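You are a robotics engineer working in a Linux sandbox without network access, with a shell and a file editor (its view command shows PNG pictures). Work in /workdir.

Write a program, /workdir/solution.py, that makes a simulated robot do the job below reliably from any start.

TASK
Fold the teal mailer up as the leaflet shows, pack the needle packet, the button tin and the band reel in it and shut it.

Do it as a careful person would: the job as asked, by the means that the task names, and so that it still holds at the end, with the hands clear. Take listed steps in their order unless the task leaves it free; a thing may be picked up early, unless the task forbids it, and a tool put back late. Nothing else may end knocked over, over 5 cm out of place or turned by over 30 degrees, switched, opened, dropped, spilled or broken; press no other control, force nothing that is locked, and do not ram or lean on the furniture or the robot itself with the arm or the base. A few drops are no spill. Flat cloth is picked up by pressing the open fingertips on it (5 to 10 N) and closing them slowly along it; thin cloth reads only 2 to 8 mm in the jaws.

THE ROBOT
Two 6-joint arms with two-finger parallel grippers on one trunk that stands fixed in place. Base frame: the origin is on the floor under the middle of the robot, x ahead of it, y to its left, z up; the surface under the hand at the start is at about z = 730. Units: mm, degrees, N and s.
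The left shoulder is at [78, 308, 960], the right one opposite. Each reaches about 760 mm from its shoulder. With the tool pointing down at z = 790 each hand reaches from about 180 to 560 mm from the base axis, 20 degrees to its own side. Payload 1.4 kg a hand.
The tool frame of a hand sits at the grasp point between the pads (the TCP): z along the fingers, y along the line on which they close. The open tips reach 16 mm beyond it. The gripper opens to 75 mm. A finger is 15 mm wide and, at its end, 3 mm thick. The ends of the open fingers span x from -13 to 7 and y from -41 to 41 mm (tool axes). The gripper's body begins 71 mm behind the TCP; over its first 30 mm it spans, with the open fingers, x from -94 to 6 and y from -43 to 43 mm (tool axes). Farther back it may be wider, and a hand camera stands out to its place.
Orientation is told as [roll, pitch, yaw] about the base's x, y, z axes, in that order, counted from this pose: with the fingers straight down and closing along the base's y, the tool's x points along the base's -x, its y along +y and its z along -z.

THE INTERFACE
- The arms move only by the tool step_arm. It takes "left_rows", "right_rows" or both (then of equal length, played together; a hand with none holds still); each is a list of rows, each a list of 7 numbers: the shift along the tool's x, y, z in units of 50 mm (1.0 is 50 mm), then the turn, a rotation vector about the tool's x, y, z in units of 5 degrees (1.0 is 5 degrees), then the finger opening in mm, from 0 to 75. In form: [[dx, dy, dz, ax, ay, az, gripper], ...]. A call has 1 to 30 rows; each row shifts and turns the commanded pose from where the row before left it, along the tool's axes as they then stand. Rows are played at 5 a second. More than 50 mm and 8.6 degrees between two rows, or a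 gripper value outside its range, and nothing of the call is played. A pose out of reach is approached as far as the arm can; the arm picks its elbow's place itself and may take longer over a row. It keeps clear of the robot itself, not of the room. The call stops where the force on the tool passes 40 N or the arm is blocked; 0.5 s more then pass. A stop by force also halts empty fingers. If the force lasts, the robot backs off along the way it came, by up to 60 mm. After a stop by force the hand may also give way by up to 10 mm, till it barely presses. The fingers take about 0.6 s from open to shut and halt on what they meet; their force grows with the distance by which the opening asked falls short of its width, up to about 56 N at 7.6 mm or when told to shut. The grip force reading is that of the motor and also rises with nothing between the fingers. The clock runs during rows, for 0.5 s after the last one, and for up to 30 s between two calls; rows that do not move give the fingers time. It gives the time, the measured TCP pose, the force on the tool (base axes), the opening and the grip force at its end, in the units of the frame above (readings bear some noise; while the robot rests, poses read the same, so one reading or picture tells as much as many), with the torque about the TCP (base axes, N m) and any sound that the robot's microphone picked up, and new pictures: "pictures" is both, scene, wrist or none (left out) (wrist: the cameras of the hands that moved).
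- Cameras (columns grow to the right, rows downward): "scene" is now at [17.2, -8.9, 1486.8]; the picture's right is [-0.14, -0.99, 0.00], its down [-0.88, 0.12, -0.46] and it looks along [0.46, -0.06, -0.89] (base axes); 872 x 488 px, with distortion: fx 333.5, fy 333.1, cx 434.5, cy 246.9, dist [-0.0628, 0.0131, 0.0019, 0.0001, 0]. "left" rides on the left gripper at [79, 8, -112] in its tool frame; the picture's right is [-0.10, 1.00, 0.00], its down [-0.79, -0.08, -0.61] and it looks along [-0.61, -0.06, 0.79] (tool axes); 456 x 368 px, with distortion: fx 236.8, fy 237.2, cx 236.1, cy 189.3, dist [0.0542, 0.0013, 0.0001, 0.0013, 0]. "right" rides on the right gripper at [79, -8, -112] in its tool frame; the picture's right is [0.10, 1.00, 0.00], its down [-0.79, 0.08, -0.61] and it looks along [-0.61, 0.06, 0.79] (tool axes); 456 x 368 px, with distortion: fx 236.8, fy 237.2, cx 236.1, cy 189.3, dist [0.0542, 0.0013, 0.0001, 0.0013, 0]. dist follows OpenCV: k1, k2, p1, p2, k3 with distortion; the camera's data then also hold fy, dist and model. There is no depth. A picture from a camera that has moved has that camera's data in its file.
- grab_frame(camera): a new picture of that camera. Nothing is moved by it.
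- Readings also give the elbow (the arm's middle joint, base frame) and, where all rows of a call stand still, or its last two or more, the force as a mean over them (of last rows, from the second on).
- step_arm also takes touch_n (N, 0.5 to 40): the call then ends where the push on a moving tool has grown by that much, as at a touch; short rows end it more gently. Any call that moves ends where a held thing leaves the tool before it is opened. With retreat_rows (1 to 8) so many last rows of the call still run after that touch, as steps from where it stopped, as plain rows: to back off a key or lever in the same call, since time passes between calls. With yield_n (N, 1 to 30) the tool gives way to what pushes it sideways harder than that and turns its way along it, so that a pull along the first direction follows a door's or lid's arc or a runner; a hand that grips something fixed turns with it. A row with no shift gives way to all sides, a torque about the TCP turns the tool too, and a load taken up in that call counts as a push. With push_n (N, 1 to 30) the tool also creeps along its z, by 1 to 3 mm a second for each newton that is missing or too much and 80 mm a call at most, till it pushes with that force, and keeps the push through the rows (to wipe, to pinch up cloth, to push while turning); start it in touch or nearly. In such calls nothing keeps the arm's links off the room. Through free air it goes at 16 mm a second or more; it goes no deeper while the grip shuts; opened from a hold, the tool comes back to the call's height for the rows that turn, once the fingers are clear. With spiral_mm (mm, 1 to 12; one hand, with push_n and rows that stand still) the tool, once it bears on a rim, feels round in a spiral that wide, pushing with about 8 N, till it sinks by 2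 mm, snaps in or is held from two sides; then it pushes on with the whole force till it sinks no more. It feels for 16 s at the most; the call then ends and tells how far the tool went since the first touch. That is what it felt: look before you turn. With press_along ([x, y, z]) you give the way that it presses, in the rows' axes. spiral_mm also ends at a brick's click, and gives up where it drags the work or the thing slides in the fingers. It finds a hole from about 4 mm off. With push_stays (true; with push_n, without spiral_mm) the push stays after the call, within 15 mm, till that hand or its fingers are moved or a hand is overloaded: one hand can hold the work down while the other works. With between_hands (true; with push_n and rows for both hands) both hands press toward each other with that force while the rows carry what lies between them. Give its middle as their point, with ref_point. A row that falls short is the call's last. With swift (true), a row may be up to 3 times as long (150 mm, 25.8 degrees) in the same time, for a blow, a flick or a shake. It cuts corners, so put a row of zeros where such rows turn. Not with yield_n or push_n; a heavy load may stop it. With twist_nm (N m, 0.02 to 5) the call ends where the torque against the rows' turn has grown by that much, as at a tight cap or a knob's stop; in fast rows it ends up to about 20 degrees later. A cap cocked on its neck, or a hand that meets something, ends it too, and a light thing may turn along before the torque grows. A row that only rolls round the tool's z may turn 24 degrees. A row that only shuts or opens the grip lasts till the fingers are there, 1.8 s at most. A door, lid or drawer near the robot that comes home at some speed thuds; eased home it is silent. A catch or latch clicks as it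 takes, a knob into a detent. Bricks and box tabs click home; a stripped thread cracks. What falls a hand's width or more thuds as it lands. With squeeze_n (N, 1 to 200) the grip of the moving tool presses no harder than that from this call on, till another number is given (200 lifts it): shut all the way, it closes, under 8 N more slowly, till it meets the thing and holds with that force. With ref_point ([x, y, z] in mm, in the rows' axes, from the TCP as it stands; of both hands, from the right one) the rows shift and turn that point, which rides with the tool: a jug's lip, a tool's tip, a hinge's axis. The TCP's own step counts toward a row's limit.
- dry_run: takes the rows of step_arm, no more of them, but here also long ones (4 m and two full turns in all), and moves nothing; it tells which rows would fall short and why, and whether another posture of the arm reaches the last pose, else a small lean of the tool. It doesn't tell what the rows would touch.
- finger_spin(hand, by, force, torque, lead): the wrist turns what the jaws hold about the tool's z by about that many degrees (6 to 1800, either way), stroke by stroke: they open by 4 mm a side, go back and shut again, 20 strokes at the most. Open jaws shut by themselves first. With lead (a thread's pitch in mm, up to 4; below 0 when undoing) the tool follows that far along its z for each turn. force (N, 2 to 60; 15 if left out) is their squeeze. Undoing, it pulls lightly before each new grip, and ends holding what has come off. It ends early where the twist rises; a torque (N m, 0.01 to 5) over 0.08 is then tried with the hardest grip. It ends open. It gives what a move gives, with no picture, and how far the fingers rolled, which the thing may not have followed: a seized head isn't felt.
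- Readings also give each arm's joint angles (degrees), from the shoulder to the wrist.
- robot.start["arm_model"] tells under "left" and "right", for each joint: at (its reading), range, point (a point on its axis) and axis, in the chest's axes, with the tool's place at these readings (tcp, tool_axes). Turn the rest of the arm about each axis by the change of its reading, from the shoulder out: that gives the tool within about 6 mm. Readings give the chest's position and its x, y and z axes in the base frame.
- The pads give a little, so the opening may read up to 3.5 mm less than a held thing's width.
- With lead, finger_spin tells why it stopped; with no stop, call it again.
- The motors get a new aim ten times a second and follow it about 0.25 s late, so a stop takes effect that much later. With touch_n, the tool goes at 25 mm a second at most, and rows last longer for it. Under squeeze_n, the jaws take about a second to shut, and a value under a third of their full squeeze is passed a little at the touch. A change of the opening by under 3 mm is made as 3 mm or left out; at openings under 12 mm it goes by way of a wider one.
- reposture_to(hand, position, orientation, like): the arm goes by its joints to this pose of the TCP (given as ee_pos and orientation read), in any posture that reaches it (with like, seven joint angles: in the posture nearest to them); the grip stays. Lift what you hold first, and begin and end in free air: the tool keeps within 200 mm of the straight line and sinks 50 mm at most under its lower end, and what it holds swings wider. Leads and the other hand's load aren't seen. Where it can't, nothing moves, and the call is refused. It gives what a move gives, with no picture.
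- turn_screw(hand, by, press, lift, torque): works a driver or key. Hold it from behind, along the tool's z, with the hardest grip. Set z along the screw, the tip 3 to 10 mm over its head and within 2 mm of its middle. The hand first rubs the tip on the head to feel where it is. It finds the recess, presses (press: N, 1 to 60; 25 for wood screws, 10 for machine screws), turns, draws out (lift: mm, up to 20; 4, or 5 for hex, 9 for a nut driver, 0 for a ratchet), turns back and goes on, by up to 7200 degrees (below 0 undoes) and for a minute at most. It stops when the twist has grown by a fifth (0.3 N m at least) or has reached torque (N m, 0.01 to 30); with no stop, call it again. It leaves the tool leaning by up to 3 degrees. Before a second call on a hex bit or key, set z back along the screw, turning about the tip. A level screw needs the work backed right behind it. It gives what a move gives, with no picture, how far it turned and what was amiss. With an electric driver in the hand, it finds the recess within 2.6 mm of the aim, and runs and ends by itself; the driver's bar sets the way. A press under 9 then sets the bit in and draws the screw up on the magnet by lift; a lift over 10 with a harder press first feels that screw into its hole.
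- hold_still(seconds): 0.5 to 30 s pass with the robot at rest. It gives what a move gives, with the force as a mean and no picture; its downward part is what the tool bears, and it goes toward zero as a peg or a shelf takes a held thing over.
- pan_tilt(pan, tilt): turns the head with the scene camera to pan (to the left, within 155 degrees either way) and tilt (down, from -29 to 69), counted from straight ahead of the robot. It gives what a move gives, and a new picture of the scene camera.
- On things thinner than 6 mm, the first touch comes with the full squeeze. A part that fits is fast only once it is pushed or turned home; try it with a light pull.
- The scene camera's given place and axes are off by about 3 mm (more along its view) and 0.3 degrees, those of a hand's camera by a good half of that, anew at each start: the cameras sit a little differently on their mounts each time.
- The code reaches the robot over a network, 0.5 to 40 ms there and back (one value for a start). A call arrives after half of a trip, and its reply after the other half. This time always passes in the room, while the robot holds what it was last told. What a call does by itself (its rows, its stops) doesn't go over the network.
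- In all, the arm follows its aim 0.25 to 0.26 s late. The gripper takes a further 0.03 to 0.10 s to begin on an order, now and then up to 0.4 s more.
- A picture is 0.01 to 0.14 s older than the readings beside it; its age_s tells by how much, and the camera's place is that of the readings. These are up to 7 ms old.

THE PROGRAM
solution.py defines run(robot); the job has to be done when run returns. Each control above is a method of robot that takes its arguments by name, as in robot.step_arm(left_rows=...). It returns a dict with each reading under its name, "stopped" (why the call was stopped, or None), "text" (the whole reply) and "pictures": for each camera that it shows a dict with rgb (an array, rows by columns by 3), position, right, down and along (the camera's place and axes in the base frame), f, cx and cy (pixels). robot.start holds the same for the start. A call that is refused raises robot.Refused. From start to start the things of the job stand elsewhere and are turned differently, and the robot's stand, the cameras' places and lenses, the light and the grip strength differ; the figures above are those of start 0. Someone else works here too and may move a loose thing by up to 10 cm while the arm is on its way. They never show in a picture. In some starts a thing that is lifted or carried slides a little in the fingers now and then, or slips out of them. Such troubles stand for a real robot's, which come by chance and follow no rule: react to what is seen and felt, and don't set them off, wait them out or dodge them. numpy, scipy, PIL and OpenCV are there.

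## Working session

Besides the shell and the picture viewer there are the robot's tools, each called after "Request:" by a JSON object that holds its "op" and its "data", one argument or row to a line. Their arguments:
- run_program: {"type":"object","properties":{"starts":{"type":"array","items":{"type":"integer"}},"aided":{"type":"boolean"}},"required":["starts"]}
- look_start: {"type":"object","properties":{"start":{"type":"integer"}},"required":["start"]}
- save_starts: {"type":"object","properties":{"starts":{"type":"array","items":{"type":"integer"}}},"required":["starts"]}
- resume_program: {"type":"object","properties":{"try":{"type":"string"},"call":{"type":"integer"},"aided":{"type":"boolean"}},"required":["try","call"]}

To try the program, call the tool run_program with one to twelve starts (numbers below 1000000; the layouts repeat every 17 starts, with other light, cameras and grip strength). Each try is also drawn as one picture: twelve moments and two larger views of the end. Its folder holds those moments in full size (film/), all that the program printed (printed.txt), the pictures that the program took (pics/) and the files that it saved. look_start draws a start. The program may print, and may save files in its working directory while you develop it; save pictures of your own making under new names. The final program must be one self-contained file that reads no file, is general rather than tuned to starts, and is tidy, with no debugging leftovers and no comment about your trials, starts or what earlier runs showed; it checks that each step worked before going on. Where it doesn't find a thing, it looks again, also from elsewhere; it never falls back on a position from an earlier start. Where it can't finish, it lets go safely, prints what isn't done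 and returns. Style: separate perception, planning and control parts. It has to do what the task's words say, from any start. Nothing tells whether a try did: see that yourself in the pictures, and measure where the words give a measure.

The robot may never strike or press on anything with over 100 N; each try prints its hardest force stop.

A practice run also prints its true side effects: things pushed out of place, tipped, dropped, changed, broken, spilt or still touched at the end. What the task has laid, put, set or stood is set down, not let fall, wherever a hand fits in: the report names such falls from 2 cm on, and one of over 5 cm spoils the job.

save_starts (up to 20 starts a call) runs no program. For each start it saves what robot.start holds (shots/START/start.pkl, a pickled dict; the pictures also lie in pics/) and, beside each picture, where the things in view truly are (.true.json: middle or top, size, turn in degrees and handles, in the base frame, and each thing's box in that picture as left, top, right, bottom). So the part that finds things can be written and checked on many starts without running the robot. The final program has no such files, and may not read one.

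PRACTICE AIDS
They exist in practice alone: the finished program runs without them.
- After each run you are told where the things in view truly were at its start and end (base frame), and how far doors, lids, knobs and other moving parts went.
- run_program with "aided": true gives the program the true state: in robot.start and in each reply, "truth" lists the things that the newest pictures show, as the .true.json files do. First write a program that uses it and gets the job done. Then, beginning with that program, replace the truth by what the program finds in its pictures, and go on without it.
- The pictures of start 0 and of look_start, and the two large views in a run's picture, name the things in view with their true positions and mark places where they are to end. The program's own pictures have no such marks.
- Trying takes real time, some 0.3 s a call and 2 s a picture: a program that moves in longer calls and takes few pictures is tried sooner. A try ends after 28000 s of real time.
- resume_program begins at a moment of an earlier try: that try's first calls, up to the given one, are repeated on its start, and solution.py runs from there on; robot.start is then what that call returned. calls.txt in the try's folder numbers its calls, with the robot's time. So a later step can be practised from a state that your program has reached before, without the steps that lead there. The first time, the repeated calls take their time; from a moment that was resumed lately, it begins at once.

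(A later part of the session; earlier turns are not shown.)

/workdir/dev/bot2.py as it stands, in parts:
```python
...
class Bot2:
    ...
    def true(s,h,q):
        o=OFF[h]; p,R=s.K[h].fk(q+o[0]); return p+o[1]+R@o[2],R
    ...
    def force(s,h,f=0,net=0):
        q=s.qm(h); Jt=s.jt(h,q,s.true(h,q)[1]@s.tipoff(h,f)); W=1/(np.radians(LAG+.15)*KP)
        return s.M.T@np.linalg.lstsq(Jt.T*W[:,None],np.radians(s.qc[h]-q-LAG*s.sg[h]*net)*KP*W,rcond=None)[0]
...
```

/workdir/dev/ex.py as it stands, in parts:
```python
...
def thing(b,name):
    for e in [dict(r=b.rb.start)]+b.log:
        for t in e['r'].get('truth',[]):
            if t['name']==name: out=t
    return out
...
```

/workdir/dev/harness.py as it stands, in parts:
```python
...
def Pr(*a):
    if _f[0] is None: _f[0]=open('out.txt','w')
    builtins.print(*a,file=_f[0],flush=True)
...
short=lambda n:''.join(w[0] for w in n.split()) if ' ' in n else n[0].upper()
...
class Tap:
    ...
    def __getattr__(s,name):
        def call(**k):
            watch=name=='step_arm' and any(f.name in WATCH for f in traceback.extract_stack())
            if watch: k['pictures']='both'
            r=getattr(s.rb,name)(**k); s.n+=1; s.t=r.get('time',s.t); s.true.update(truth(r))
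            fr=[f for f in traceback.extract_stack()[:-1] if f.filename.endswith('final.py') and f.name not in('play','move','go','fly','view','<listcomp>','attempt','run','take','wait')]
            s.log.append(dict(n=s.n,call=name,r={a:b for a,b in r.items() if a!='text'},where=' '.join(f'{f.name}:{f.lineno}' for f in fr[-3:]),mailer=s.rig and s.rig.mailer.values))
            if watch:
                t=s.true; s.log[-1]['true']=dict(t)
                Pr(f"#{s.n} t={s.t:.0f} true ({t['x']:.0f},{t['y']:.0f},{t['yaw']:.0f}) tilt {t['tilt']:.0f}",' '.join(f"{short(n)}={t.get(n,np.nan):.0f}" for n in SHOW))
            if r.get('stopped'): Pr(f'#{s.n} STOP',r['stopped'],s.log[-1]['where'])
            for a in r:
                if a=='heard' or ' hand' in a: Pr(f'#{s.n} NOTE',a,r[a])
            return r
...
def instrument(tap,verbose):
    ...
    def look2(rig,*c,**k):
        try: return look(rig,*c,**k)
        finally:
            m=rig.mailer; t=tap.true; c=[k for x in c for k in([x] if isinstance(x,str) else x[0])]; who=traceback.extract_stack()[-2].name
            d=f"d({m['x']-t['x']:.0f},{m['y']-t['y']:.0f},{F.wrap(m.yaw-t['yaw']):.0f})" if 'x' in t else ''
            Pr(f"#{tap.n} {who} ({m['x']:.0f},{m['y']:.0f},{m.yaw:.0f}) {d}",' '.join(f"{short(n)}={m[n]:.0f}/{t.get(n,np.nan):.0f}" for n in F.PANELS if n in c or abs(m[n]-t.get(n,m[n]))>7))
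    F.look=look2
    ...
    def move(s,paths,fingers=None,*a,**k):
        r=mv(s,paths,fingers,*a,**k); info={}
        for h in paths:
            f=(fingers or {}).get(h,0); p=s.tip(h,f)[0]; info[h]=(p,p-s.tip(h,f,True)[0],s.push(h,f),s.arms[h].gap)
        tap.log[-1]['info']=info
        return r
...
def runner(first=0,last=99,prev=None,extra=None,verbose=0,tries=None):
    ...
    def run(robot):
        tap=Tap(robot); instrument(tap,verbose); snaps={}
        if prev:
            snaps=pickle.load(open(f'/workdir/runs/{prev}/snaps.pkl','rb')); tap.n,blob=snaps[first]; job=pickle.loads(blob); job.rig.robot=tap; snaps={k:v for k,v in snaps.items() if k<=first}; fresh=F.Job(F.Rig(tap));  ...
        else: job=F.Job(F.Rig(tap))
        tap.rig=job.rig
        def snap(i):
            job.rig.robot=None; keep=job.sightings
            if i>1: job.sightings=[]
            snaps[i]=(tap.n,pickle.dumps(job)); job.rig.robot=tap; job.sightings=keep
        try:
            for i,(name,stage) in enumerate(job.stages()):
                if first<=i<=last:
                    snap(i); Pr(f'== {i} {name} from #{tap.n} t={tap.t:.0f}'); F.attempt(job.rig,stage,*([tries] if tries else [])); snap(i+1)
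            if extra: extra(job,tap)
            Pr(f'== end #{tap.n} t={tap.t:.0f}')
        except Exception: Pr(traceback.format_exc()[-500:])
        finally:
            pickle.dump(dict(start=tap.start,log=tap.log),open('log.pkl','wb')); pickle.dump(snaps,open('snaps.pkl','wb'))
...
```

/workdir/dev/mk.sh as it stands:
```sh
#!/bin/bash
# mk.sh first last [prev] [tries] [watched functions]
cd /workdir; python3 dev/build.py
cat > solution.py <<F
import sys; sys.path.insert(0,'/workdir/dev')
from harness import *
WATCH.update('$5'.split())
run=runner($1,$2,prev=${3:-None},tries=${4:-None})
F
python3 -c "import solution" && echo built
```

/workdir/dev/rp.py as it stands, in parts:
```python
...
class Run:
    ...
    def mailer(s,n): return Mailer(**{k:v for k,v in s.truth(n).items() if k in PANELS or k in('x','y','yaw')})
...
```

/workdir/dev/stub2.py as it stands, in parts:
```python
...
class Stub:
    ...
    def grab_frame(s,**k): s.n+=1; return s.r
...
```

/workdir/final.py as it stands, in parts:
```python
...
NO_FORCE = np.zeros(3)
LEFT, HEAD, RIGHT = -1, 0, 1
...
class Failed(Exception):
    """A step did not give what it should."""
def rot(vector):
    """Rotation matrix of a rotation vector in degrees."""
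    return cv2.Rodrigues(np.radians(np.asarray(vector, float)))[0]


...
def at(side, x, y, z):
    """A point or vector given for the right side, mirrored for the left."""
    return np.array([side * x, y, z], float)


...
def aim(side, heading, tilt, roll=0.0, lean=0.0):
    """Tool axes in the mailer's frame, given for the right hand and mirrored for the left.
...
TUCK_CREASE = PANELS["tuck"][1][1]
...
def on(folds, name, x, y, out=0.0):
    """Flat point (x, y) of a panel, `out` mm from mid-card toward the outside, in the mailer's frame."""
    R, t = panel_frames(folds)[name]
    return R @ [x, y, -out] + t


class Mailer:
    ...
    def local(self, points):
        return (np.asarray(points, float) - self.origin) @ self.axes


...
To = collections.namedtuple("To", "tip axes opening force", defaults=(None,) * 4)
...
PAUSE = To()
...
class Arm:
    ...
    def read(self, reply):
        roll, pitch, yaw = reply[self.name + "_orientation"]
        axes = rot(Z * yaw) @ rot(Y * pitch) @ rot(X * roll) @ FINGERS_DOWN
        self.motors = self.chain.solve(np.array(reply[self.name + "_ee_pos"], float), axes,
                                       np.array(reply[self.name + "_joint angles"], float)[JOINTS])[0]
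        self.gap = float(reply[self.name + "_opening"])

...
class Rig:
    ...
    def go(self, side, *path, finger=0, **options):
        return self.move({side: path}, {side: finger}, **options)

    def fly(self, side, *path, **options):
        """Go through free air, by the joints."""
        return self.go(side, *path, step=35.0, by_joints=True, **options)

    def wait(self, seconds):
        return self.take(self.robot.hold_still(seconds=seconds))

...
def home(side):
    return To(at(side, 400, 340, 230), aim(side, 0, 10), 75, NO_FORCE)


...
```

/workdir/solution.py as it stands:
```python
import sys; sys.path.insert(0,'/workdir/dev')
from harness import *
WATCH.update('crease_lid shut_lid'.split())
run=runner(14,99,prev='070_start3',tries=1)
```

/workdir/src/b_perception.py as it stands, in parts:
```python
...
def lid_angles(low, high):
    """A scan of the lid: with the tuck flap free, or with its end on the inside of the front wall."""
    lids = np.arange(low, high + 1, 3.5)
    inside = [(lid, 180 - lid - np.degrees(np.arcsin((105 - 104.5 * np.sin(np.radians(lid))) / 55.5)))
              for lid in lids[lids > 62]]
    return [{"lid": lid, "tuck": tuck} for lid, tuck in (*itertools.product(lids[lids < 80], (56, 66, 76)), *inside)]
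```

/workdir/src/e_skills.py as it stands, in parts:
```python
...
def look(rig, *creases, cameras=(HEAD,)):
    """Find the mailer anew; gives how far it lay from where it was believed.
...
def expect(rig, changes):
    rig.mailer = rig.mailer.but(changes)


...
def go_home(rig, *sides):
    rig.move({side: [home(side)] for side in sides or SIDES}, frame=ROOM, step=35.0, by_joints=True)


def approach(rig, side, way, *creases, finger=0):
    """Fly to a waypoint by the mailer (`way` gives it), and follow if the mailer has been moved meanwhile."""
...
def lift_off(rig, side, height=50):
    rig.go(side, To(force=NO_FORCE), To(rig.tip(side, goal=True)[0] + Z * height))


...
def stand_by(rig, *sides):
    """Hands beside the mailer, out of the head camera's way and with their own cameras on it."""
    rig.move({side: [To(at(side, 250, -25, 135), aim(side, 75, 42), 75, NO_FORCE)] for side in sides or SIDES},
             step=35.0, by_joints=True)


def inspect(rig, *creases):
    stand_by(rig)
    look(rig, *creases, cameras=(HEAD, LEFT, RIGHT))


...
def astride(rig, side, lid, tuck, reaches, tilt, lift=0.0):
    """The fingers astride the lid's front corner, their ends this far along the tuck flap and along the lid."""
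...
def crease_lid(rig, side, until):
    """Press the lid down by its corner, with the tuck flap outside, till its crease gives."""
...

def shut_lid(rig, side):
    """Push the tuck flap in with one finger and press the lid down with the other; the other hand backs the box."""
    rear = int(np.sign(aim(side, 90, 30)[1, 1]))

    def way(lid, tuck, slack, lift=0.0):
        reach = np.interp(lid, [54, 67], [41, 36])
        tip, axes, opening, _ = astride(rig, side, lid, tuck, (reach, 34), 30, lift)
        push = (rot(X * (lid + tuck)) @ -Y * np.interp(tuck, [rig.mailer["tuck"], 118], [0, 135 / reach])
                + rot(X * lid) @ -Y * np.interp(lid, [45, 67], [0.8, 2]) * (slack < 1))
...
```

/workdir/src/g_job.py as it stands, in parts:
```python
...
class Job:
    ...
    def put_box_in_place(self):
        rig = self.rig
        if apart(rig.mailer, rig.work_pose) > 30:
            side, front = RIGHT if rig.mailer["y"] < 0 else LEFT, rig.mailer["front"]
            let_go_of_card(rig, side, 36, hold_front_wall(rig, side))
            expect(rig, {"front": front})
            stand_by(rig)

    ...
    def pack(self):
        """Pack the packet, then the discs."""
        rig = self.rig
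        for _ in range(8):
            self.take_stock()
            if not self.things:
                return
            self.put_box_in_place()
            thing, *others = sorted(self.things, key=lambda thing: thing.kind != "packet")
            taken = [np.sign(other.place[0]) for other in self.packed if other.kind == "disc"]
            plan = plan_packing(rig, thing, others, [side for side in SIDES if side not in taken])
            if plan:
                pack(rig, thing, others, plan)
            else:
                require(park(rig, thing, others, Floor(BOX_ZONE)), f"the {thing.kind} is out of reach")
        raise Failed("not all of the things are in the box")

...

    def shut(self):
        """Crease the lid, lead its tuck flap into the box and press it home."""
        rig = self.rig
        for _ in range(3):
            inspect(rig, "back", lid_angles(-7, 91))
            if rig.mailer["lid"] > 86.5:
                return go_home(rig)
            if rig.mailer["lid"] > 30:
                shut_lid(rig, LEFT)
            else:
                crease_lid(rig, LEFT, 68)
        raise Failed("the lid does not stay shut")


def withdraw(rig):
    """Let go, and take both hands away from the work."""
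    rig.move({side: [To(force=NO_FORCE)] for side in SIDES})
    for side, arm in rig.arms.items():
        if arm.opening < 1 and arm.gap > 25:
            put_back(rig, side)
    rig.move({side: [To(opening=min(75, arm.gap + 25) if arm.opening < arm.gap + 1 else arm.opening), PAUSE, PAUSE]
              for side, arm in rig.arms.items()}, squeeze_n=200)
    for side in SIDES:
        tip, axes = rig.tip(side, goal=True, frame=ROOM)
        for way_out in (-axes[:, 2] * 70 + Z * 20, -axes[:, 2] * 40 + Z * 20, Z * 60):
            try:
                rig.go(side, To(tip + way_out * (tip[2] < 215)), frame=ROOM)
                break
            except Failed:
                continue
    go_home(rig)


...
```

View /workdir/runs/075_start3/film.png

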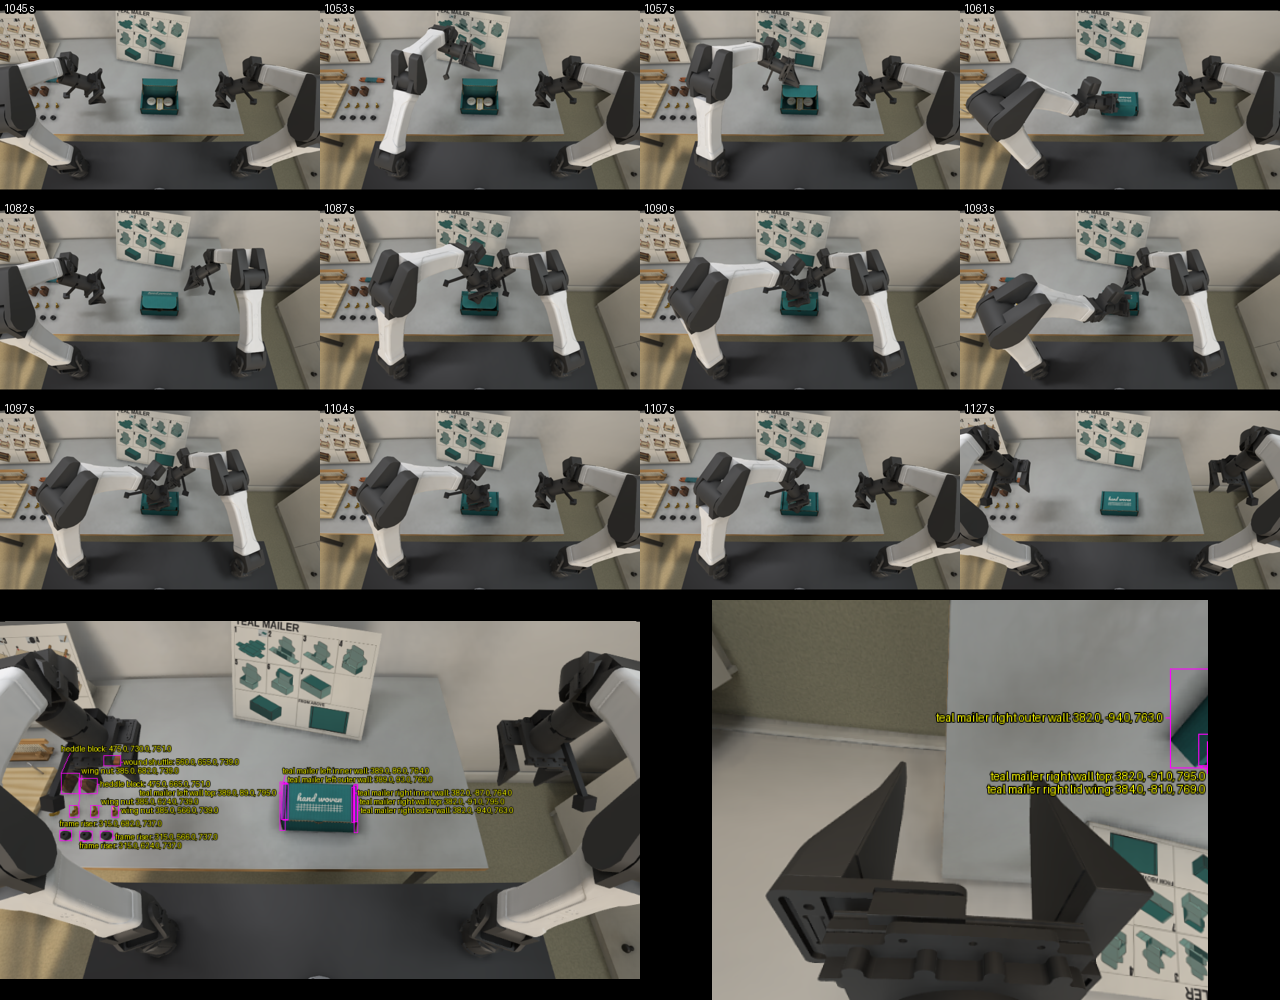

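```bash
cd /workdir && cat src/d_planning.py src/f_things.py src/b_things.py
```

```text
# ----------------------------------------------------------------------------- planning

def home(side):
    return To(at(side, 400, 340, 230), aim(side, 0, 10), 75, NO_FORCE)


def radial(side, point):
    """Heading, in the room's frame, and distance of a base-frame point from this side's shoulder."""
    ahead, inward = point[0] - 60, 300 + side * point[1]
    return np.degrees(np.arctan2(inward, ahead)), np.hypot(ahead, inward)


def body_clearance(centres, radii):
    """Distance of an arm's spheres from the robot's own platform, shoulders and mast."""
    x, y, z = centres.T
    platform = np.hypot(np.maximum(x - 173, 0), np.maximum(z - 853, 0)) - radii
    shoulder = np.where(z < 1010, np.hypot(x - 60, np.abs(y) - 300) - radii - 60, np.inf)[:-4]
    return min(platform.min(), shoulder.min(), (np.hypot(x, y) - radii - 40).min())


def leaflet_clearance(centres, radii, foot):
    return (foot - 15 + 0.3 * (centres[:, 2] - TABLE) - centres[:, 0] - radii).min()


def posture(rig, side, way, frame=ROOM):
    """The joint angles for a waypoint if the arm takes it with ease, else None."""
    arm, R = rig.arms[side], frame.axes @ way.axes
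    try:
        q = arm.reach(frame.world(way.tip) - R[:, 2] * TIP, R)
    except Failed:
        return None
    easy = arm.chain.margin(q) > 8 and q[2] > 20 and body_clearance(*arm.errors.spheres(q, way.opening)) > 10
    return q if easy else None


def survey_poses(rig, side, foot, count, seed):
    """Flights to poses from which the hand's camera sees the blank, in postures as unlike as may be."""
    arm, target, found = rig.arms[side], ROOM.local(rig.mailer.world([0, 50, 0])), []

    def free(q, height):
        centres, radii = arm.errors.spheres(q, 75)
        return (leaflet_clearance(centres, radii, foot) > 15 and (centres[:, 2] - radii).min() > TABLE + height
                and body_clearance(centres, radii) > 8 and (side * centres[:, 1]).max() < 190)

    def direct(a, b):
        return all(free(q, 30) for q in np.linspace(a, b, 9)[1:-1])

    rest = posture(rig, side, home(side))
    low, high = [-20, 0, -95, -70, -70, 210], [125, 62, 135, 70, 70, 330]
    for heading, tilt, roll, dx, dy, distance in np.random.default_rng(seed).uniform(low, high, (700, 6)):
        axes = aim(side, heading, tilt, roll)
        along = axes @ [-0.61, 0, 0.79]
        way = To(target + [dx, dy, 0] - along * distance + axes @ [-79, 0, 128], axes, 75)
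        q = posture(rig, side, way) if along[2] < -0.5 and 45 < way.tip[2] < 210 else None
        if q is not None and free(q, 42) and direct(rest, q):
            found.append((q, way))
    scale, chosen = np.array([1.5, 1.5, 1, 1.5, 1.5, 0.5]), []
    for _ in range(min(count, len(found))):
        others = [q for q, _ in chosen] or [np.mean([q for q, _ in found], 0)]
        chosen.append(max(found, key=lambda option: min(norm((option[0] - q) * scale) for q in others)))
    chosen.sort(key=lambda option: option[0][5])
    return [[way] if direct(before, q) else [home(side), way]
            for before, (q, way) in zip([rest] + [q for q, _ in chosen], chosen)]


def between(a, b, share):
    """The mailer's pose on its way from a to b."""
    x, y, _ = a.origin + share * (b.origin - a.origin)
    return a.but(x=x, y=y, yaw=a.yaw + share * wrap(b.yaw - a.yaw))


def apart(a, b):
    """About how far the mailer's outer parts lie from each other in two poses."""
    return norm(a.origin - b.origin) + 2.5 * abs(wrap(a.yaw - b.yaw))


NEAREST_PRESS = 295.0    # nearer to the robot than this, the table may end
DRAG_POINTS = [(0, -90), (0, 0), (0, 85), (0, 245)] + [(side * x, y) for side in SIDES for x, y in
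                                                        ((185, 0), (120, 0), (55, -85), (55, 85), (55, 180))]


def plan_drag(rig, goal, foot):
    """For each hand the flat point that it presses and its axes, to slide the blank to the goal; or None."""
    poses = [between(rig.mailer, goal, share) for share in (0, 0.5, 1)]
    options = {side: [] for side in SIDES}
    for side, point, swing in itertools.product(SIDES, DRAG_POINTS, (0, 55, -40)):
        spots = [pose.world([*point, 3]) for pose in poses]
        heading, distance = radial(side, spots[1])
        axes = aim(side, heading + swing, np.interp(distance, [400, 620], [18, 45]))
        if min(spot[0] for spot in spots) < NEAREST_PRESS or (swing and distance > 480):
            continue
        joints = [posture(rig, side, To(ROOM.local(spot + Z * up), axes, 0))
                  for spot, up in zip(spots + spots[::2], (0, 0, 0, 50, 50))]
        if all(q is not None for q in joints):
            spheres = [rig.arms[side].errors.spheres(q, 0) for q in joints[:3]]
            if min(leaflet_clearance(*s, foot) for s in spheres) > 0:
                options[side].append((np.array([*point, 3.0]), axes, spheres, 0.4 * abs(swing) + 0.7 * max(0, distance - 420)))

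    def merit(pair):
        (a, _, spheres_a, cost_a), (b, _, spheres_b, cost_b) = pair
        gap = min((np.linalg.norm(ca[:, None] - cb, axis=2) - ra[:, None] - rb).min()
                  for (ca, ra), (cb, rb) in zip(spheres_a, spheres_b))
        return min(norm(a - b), 320) - cost_a - cost_b if gap > 30 and norm(a - b) > 140 else -np.inf

    best = max(itertools.product(*options.values()), key=merit, default=None)
    return None if best is None or merit(best) == -np.inf else {side: o[:2] for side, o in zip(SIDES, best)}


class Floor:
    """The part of the table that has to be free of things: a map of the distance from it."""

    CELL = 5.0

    def __init__(self, polygons):
        self.grid = table_grid(self.CELL)
        free = np.ones(self.grid[0].shape, np.uint8)
        for polygon in polygons:
            cv2.fillConvexPoly(free, self.cells(polygon)[:, ::-1].copy(), 0)
        self.distance = cv2.distanceTransform(free, cv2.DIST_L2, 5) * self.CELL

    def cells(self, points):
        return ((np.asarray(points)[..., :2] - [self.grid[0][0, 0], self.grid[1][0, 0]]) / self.CELL).round().astype(np.int32)

    def room(self, point):
        return self.distance[tuple(np.clip(self.cells(point), 0, np.array(self.distance.shape) - 1))]


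def swept(mailer, goal):
    """Base-frame outlines of the flat blank on its way to the goal."""
    return [between(mailer, goal, share).world(outline) for share in np.linspace(0, 1, 12) for outline in OUTLINES]


WORK_ZONE = [np.array([(150, -245), (640, -245), (640, 245), (150, 245)]),
             np.array([(385, -330), (480, -330), (480, 330), (385, 330)])]
BOX_ZONE = [np.array([(150, -150), (640, -150), (640, 150), (150, 150)])]


def grasp_headings(thing, side):
    """Headings in the room's frame with which the jaws can take the thing, the easiest first."""
    heading, _ = radial(side, thing.place)
    if thing.kind == "packet":
        heading += wrap(side * thing.yaw - heading, 180)
        return [heading, wrap(heading + 180)]
    return [heading + turn for turn in (0, 30, -30, 60, -60, 90)]


def grip_height(axes):
    """How high over its floor the fingers' end takes a thing."""
    return 3 + 6 * abs(axes[2, 0])


def can_handle(rig, side, place, axes, others):
    """Whether the open hand can go down to this place with these axes, clear of the other things."""
    joints = [posture(rig, side, To(ROOM.local(place) + Z * up, axes, 75)) for up in (5, 75)]
    if any(q is None for q in joints):
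        return False
    centres, radii = rig.arms[side].errors.spheres(joints[0], 75)
    low = centres[:, 2] - radii < TABLE + THING_HEIGHT + 4
    return all((np.linalg.norm((centres - other.place)[low, :2], axis=1) - radii[low]).min() > other.radius
               for other in others)


def plan_grasp(rig, thing, others, tilts=(10, 20, -10, 33, -22, 45), sides=SIDES):
    """The hand, heading and tilt with which to take the thing, or None."""
    for side in sorted(sides, key=lambda side: side * thing.place[1]):
        for tilt, heading in itertools.product(tilts, grasp_headings(thing, side)):
            if can_handle(rig, side, thing.place, aim(side, heading, tilt), others):
                return side, heading, tilt
    return None


PACKING_TILT = {"packet": 31, "disc": 10}


def plan_packing(rig, thing, others, free_slots):
    """The hand, heading and tilt with which the thing can go into the box, and its slot there; or None.

    The packet lies across the middle (slot 0) with a disc on either side of it.
    """
    for side in sorted(SIDES, key=lambda side: side * thing.place[1]):
        if thing.kind == "packet":
            slot, tilts = 0, (PACKING_TILT["packet"],)
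        else:
            slot, tilts = (side, (PACKING_TILT["disc"], 18, 0, -10)) if side in free_slots else (-side, (25,))
        grasp = plan_grasp(rig, thing, others, tilts, (side,))
        if grasp:
            return (*grasp, slot)
    return None


def plan_parking(rig, side, thing, tilt, others, floor):
    """A free place out of the way where this hand can set the thing down, and the heading for it; or None."""
    widest = max([330.0] + [-side * other.place[1] for other in (thing, *others) if abs(other.place[1]) < 430])
    places = [np.array([x, -side * y, TABLE]) for x in range(315, 570, 15) for y in np.arange(widest, 200, -15)]
    places = [p for p in places if floor.room(p) > thing.radius + 12
              and all(norm(p - other.place) > thing.radius + other.radius + 35 for other in others)]
    for place in sorted(places, key=lambda p: 0.15 * norm(p - thing.place) - min(floor.room(p), 65)):
        for swing in (0, 30):
            heading = radial(side, place)[0] + swing
            if all(can_handle(rig, side, place, aim(side, heading, t), others) for t in (tilt, PACKING_TILT[thing.kind])):
                return place, heading
    return None


def distance_to_way(point, a, b):
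    share = np.clip((point - a) @ (b - a) / max(1.0, (b - a) @ (b - a)), 0, 1)
    return norm(a + share * (b - a) - point)


def seek(rig, kind, near, reach, cameras):
    """The thing of this kind that lies nearest to a place, within reach of it, or None."""
    for camera in cameras:
        view, grid = rig.view(camera), grid_around(near, reach + 60, 2.0 if camera == HEAD else 1.25)
        found = find_discs(view, grid) if kind == "disc" else [find_packet(view, grid)]
        found = [thing for thing in found if thing and norm(thing.place[:2] - near[:2]) < reach]
        if found:
            return min(found, key=lambda thing: norm(thing.place - near))
    return None


def pick_up(rig, thing, side, heading, tilt):
    """Take a thing off the table and lift it a little; gives the thing as it lay."""
    spot, axes = ROOM.local(thing.place), aim(side, heading, tilt)
    rig.fly(side, To(spot + Z * 110, axes, 75), frame=ROOM)
    rig.go(side, To(spot + Z * 55), PAUSE, frame=ROOM)
    seen = seek(rig, thing.kind, thing.place, 25, (side, HEAD))
    require(seen, f"the {thing.kind} is no longer where it was")
    if thing.kind == "packet":
        turn = wrap(seen.yaw - thing.yaw, 180)
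        require(abs(turn) < 15, "the packet has been turned")
        axes = rot(Z * turn) @ axes
    spot = ROOM.local(seen.place)
    rig.go(side, To(spot + Z * 30, axes), To(spot + Z * grip_height(axes)), PAUSE, frame=ROOM, step=12.0)
    rig.go(side, To(opening=0), frame=ROOM, squeeze_n=25)
    rig.go(side, To(spot + Z * 22), frame=ROOM, step=10.0)
    check_grip(rig, side, thing)
    return seen


def check_grip(rig, side, thing):
    require(abs(rig.arms[side].gap - thing.width + 1.5) < 5.5, f"the {thing.kind} is not in the hand")


def carry(rig, side, thing, place, headings, tilt, others):
    """Carry the thing, upright and low over the table, to a place; the hand turns between two headings."""
    start, spot = ROOM.local(thing.place), ROOM.local(place)
    height = 36 if any(distance_to_way(other.place, thing.place, place) < 110 for other in others) else 22
    rig.go(side, To(start + Z * height), frame=ROOM)
    rig.fly(side, *[To(start + (spot - start) * u + Z * height, aim(side, np.interp(u, [0, 1], headings), tilt))
                    for u in np.linspace(0, 1, 7)[1:]], frame=ROOM)
    check_grip(rig, side, thing)


def set_down(rig, side):
    """Lower what the hand holds onto the table under it, and let go."""
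    tip, axes = rig.tip(side, goal=True, frame=ROOM)
    spot = tip * [1, 1, 0]
    rig.go(side, To(spot + Z * 20), To(spot + Z * 12), To(spot + Z * (grip_height(axes) - 1)), PAUSE, frame=ROOM, step=12.0)
    rig.go(side, To(opening=75), PAUSE, PAUSE, To(spot + Z * 40), To(spot + Z * 110), frame=ROOM, squeeze_n=200)


def put_back(rig, side):
    """Set what the hand holds down on the table, beside the box if it is over that."""
    tip, _ = rig.tip(side, goal=True)
    if rig.mailer["front"] > 45 and abs(tip[0]) < 170 and abs(tip[1]) < 110:
        rig.go(side, To(np.r_[tip[:2], 90]), To(at(side, 190, -25, 90)))
    set_down(rig, side)


def park(rig, thing, others, floor):
    """Take a thing to a place out of the way; gives it as it lies then, or None."""
    grasp = plan_grasp(rig, thing, others)
    parking = grasp and plan_parking(rig, grasp[0], thing, grasp[2], others, floor)
    if not parking:
        return None
    (side, heading, tilt), (place, new_heading) = grasp, parking
    carry(rig, side, pick_up(rig, thing, side, heading, tilt), place, (heading, new_heading), tilt, others)
    set_down(rig, side)
    return Thing(thing.kind, place, side * new_heading)


FLOOR = 2 * HALF_CARD


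def pack(rig, thing, others, plan):
    """Set a thing into its place in the row on the box's floor.

    With a disc the hand leans forward, away from the upright lid, and sets its front edge down first.
    """
    side, heading, tilt, slot = plan
    final, lean, y = (0, 0, 2) if thing.kind == "packet" else (90, 14, 13)
    axes, gate = aim(side, final, tilt), at(side, 190, -25, 0)
    seen = pick_up(rig, thing, side, heading, tilt)
    carry(rig, side, seen, rig.mailer.world(gate), (heading, final + side * wrap(rig.mailer.yaw + 90)), tilt, others)
    require(look(rig) < 45, "the mailer has been moved")
    level = Z * (FLOOR + grip_height(axes) + DISC_RADIUS * np.sin(np.radians(lean)) - 1)
    entry, end = at(slot, 51, y, 0) + level, at(slot, 46, y, 0) + level
    above = entry + Z * 78 - Y * 12
    rig.go(side, To(gate + Z * above[2], rot(X * lean) @ axes), To(above), PAUSE)
    check_grip(rig, side, thing)
    rig.go(side, To(above + (entry - above) * 0.4), PAUSE, trim=0.8)
    check_grip(rig, side, thing)
    rig.go(side, To(entry + Z * 4), To(end + Z * 3), PAUSE, step=10.0, trim=0)
    rig.go(side, To(end), PAUSE, step=4.0)
    rig.go(side, To(opening=thing.width + 7), PAUSE, PAUSE, To(end + Z * 18), To(above), To(gate + Z * 125),
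           squeeze_n=200, step=15.0)


THING_HEIGHT = 16.0
DISC_RADIUS, LABEL_RADIUS = 25.5, 22.5
PACKET_HALF = np.array([37.5, 18.0])


class Thing(collections.namedtuple("Thing", "kind place yaw")):
    """The packet or one of the two discs (tin, reel): the middle of its foot, and the packet's long axis."""

    @property
    def radius(self):
        return norm(PACKET_HALF) if self.kind == "packet" else DISC_RADIUS

    @property
    def width(self):
        return 2 * (PACKET_HALF[1] if self.kind == "packet" else DISC_RADIUS)


def grid_around(centre, reach, cell):
    return np.meshgrid(*[c + np.arange(-reach, reach + cell, cell) for c in centre[:2]], indexing="ij")


def outline_score(image, clear, cell, points, normals, step):
    """For each grid cell, how much of an outline centred there has a drop of `step` in the image across it."""
    def shifted(layer, by):
        return cv2.warpAffine(layer, np.float32([[1, 0, -by[1] / cell], [0, 1, -by[0] / cell]]), layer.shape[::-1])

    total = np.zeros_like(image)
    for point, normal in zip(points, normals):
        drop = shifted(image, point - 2.5 * normal) - shifted(image, point + 2.5 * normal)
        total += np.tanh(drop / step) * (shifted(clear, point + 2.5 * normal) > 0.9)
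    return total / len(points)


def peak_middle(score, grid, cell):
    """The best score, and the middle of its peak."""
    row, column = np.unravel_index(score.argmax(), score.shape)
    near = np.hypot(grid[0] - grid[0][row, column], grid[1] - grid[1][row, column]) < 4 + cell
    weight = np.maximum(score - score.max() + 0.1, 0) * near
    return float(score.max()), np.array([(axis * weight).sum() / weight.sum() for axis in grid])


def colours_from_above(view, grid):
    """On the plane of the things' tops: log colours relative to the table's, what is in sight, and what of it is not teal."""
    rgb, clear, teal = (view.from_above(image, TABLE + THING_HEIGHT, grid) for image in (view.rgb, view.clear, view.teal))
    height = view.position[2] - TABLE
    clear *= (grid[0] - view.position[0]) ** 2 + (grid[1] - view.position[1]) ** 2 + height ** 2 < 6.5 * view.K[0, 0] * height
    rgb, bare = np.log(rgb + 10), (clear > 0.9) & (teal < 0.2)
    if bare.any():
        rgb -= np.median(rgb[bare & (rgb[..., 1] >= np.median(rgb[bare, 1]))], 0)
    return rgb, clear, bare.astype(np.float32)


def find_discs(view, grid):
    """Round tops of the discs' size that bear a printed label, the clearest first.

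    In good light a top is brighter than the table; in the shade its label is still more yellow.
    """
    cell = grid[0][1, 0] - grid[0][0, 0]
    rgb, clear, bare = colours_from_above(view, grid)
    normals = np.array([rot(Z * angle)[:2, 0] for angle in range(0, 360, 12)])
    score = np.maximum(outline_score(rgb[..., :2].mean(2), clear, cell, DISC_RADIUS * normals, normals, 0.08),
                       outline_score(rgb[..., 0] - rgb[..., 2], bare, cell, LABEL_RADIUS * normals, normals, 0.04) - 0.05)
    discs = []
    while score.max() > 0.7:
        _, place = peak_middle(score, grid, cell)
        distance = np.hypot(grid[0] - place[0], grid[1] - place[1])
        red, green, blue = rgb[(distance < LABEL_RADIUS - 2) & (clear > 0.9)].T
        is_disc = (len(red) > 20 and np.percentile(red - green, 5) > -0.1 and np.median(red - green) < 0.1
                   and np.percentile(red - blue, 85) < 0.3 and np.percentile(green, 20) > -0.9
                   and np.ptp(np.percentile(green, [8, 75])) > 0.05 and np.ptp(np.percentile(red - green, [20, 92])) > 0.018)
        if is_disc:
            discs.append(Thing("disc", np.r_[place, TABLE], 0.0))
        score[distance < (1.7 * DISC_RADIUS if is_disc else 12)] = 0
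    return discs


def find_packet(view, grid):
    """The yellow box with its white label, or None."""
    cell = grid[0][1, 0] - grid[0][0, 0]
    rgb, clear, _ = colours_from_above(view, grid)
    yellow = (np.minimum(rgb[..., 0], rgb[..., 1] + 0.2) - rgb[..., 2]).clip(-0.15, 0.45) * (clear > 0.9)
    patches = cv2.dilate((yellow > 0.25).astype(np.uint8), np.ones((3, 3), np.uint8))
    count, _, stats, middles = cv2.connectedComponentsWithStats(patches)
    best = (0.66, None)
    for label in [n for n in range(1, count) if 400 < stats[n, cv2.CC_STAT_AREA] * cell ** 2 < 9000]:
        column, row = middles[label].round().astype(int)
        half = int(85 / cell)
        window = np.s_[max(0, row - half):row + half, max(0, column - half):column + half]
        local = [axis[window] for axis in grid]
        top = np.array([grid[0][row, column], grid[1][row, column], TABLE + THING_HEIGHT])
        foot = view.on_plane(view.project(top - Z * THING_HEIGHT), top[2])[:2] - top[:2]

        def fit(yaw):
            points, normals = packet_outline(yaw, foot)
            return (*peak_middle(outline_score(yellow[window], clear[window], cell, points, normals, 0.18), local, cell), yaw)

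        yaw = max(map(fit, range(0, 180, 8)), key=lambda f: f[0])[2]
        fits = [fit(yaw + turn) for turn in np.arange(-8, 8.1, 2)]
        score, place, _ = max(fits, key=lambda f: f[0])
        middle = np.hypot(grid[0] - place[0], grid[1] - place[1]) < 11
        if score > best[0] and np.median(yellow[middle]) < 0.25 and np.median(rgb[middle, 0] - rgb[middle, 1]) > -0.1:
            yaw = np.average([f[2] for f in fits], weights=[max(0.0, f[0] - score + 0.06) for f in fits])
            best = (score, Thing("packet", np.r_[place, TABLE], yaw))
    return best[1]


def packet_outline(yaw, foot):
    """Points and normals of the packet's outline on the plane of its top, where its foot is seen shifted."""
    points, normals = [], []
    for quarter in range(4):
        normal, along = rot(Z * (yaw + 90 * quarter))[:2, :2].T
        depth, length = PACKET_HALF[::(-1) ** quarter]
        for u in np.linspace(4 - length, length - 4, int(length / 4.5)):
            points.append(normal * depth + along * u + foot * (foot @ normal > 0))
            normals.append(normal)
    return np.array(points), np.array(normals)


def leaflet_foot(view, blank):
    """How far ahead the leaflet stands: a little short of the nearest teal that is not the blank's."""
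    grid = table_grid(4.0)
    own = cv2.dilate(view.from_above(draw_mailer(view, blank, 1)[0], TABLE, grid), np.ones((9, 9), np.uint8))
    other = (view.from_above(view.teal * view.clear, TABLE, grid) > 0.6) & (own < 0.1) & (np.abs(grid[1]) < 350)
    other = cv2.erode(other.astype(np.uint8), np.ones((5, 5), np.uint8)) * (grid[0] > 520)
    return grid[0][other > 0].min(initial=900.0) - 25
```

```bash
cd /workdir && python3 - <<'E'
s=open('src/e_skills.py').read()
i=s.index('def shut_lid(rig, side):')
s=s[:i]+'''def rear_finger(side):
    return int(np.sign(aim(side, 90, 30)[1, 1]))


def on_lid(rig, side, lid, turn, opening, force):
    """The rear finger on the lid."""
    return To(on({**rig.mailer.folds, "lid": lid}, "lid", 0, TUCK_CREASE - 34, 5), rot(X * turn) @ aim(side, 90, 30),
              opening, -Z * force)


def tuck_in(rig, side):
    """Push the tuck flap in with one finger and lead the lid down with the other, which then stays on it.

    The other hand backs the box meanwhile.
    """
    rear, lid, tuck = rear_finger(side), rig.mailer["lid"], rig.mailer["tuck"]

    def way(lid, fold, slack, lift=0.0):
        reach = np.interp(lid, [54, 67], [41, 36])
        tip, axes, opening, _ = astride(rig, side, lid, fold, (reach, 34), 30, lift)
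        push = (rot(X * (lid + fold)) @ -Y * np.interp(fold, [tuck, 118], [0, 145 / reach])
                + rot(X * lid) @ -Y * np.interp(lid, [45, 67], [0.8, 2]) * (slack < 1))
        return To(tip - axes[:, 1] * rear * (opening / 2 + 1), axes, min(75, opening + slack), push)

    rig.fly(-side, To(at(-side, 150, 30, 90), aim(-side, 90, 50, 70), 0), To(at(-side, 125, 72, 55), aim(-side, 101, 48, 100)))
    approach(rig, side, lambda: way(lid, tuck, 10, 60), finger=-rear)
    rig.move({side: [way(lid, tuck, 10, 10)], -side: [To(at(-side, 5, 72, 48)), To(at(-side, 5, 61, 52))]}, {side: -rear})
    low = max(lid, 45)
    for station in ((lid, tuck, 10), (low + 1, 85, 8), (low + 2, 103, 4), (max(low, 48), 120, 1), (53, 122, 0), (61, 120, 0),
                    (67, 114, 0)):
        rig.move({side: [way(*station), PAUSE], -side: [To(force=-Y * way(*station).force[1])]}, {side: -rear}, trim=0.6)
    rig.move({side: [on_lid(rig, side, 69, 12, rig.arms[side].opening, 2.5), on_lid(rig, side, 72, 0, 55, 3)],
              -side: [To(force=NO_FORCE)]}, {side: rear})
    rig.go(-side, To(at(-side, 5, 75, 50)), To(at(-side, 135, 80, 55)))
    rig.fly(-side, To(at(-side, 180, 40, 100), aim(-side, 90, 50, 70)))
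    stand_by(rig, -side)
    expect(rig, {"lid": 72, "tuck": 90})
    look(rig, lid_angles(58, 80), cameras=(HEAD, -side))


def shut_lid(rig, side):
    """Lead the tuck flap in behind the front wall, and if it is seen there, press the lid home."""
    rear = rear_finger(side)
    if rig.mailer["tuck"] < 84:
        tuck_in(rig, side)
    else:
        above = on_lid(rig, side, rig.mailer["lid"], -8, 60, 0)
        approach(rig, side, lambda: above._replace(tip=above.tip + Z * 70), finger=rear)
    if rig.mailer["tuck"] >= 84:
        rig.go(side, on_lid(rig, side, 81, -8, 60, 4), on_lid(rig, side, 90, -12, 60, 10), PAUSE, finger=rear)
        rig.wait(8)
        expect(rig, {"lid": 90, "tuck": 90})
    lift_off(rig, side, 110)
'''
open('src/e_skills.py','w').write(s)
s=open('src/g_job.py').read()
i=s.index('    def shut(self):'); j=s.index('def withdraw')
s=s[:i]+'''    def shut(self):
        """Crease the lid, lead its tuck flap into the box and press it home."""
        rig = self.rig
        for _ in range(7):
            inspect(rig, "back", lid_angles(-7, 91))
            if rig.mailer["lid"] > 87:
                return go_home(rig)
            if rig.mailer["lid"] > 30:
                shut_lid(rig, LEFT)
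            else:
                self.put_box_in_place()
                crease_lid(rig, LEFT, 68)
        raise Failed("the lid does not stay shut")


'''+s[j:]
s=s.replace('key=lambda thing: thing.kind != "packet")','key=lambda thing: (thing.kind != "packet", -thing.place[1]))')
open('src/g_job.py','w').write(s)
s=open('src/f_things.py').read()
s=s.replace("at(slot, 46, y, 0)","at(slot, 45, y, 0)")
open('src/f_things.py','w').write(s)
s=open('dev/harness.py').read()
s=s.replace("""            if extra: extra(job,tap)
""","""            if extra: extra(job,tap)
            if last>=14:
                tap.hold_still(seconds=30); tap.grab_frame(camera='scene'); Pr('after 30 s', ' '.join(f"{short(n)}={tap.true.get(n,np.nan):.0f}" for n in SHOW))
""")
s=s.replace("""            Pr(f"#{tap.n} {who}""","""            if who=='take_stock': d+=' things '+' '.join(f"{n.split()[1]}{m.local(t[n][0]).round()}" for n in('needle packet','button tin','band reel') if n in t)
            Pr(f"#{tap.n} {who}""")
s=s.replace("if n in c or abs(m[n]-t.get(n,m[n]))>7))","if n in c or abs(m[n]-t.get(n,m[n]))>(11 if n[-3:] in('top','ner') else 7)))")
s=s.replace("""            if watch: k['pictures']='both'""","""            if watch: k['pictures']='scene'""")
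open('dev/harness.py','w').write(s)
E
dev/mk.sh 0 99 None 3 "tuck_in" && python3 dev/stub2.py 14 14 3 8 10
```

```text
built
3 402 837; 8 419 863; 10 424 875; 
```

```bash
cd /workdir && cat solution.py && ls runs | tail -5 && wc -l src/*.py
```

```text
import sys; sys.path.insert(0,'/workdir/dev')
from harness import *
WATCH.update('tuck_in'.split())
run=runner(0,99,prev=None,tries=3)
071_start3
072_start3
073_start3
074_start3
075_start3
   244 src/a_geometry.py
   327 src/b_perception.py
   127 src/b_things.py
    96 src/b_zcal.py
   223 src/c_control.py
   209 src/d_planning.py
   578 src/e_skills.py
    99 src/f_things.py
   274 src/g_job.py
  2177 total
```

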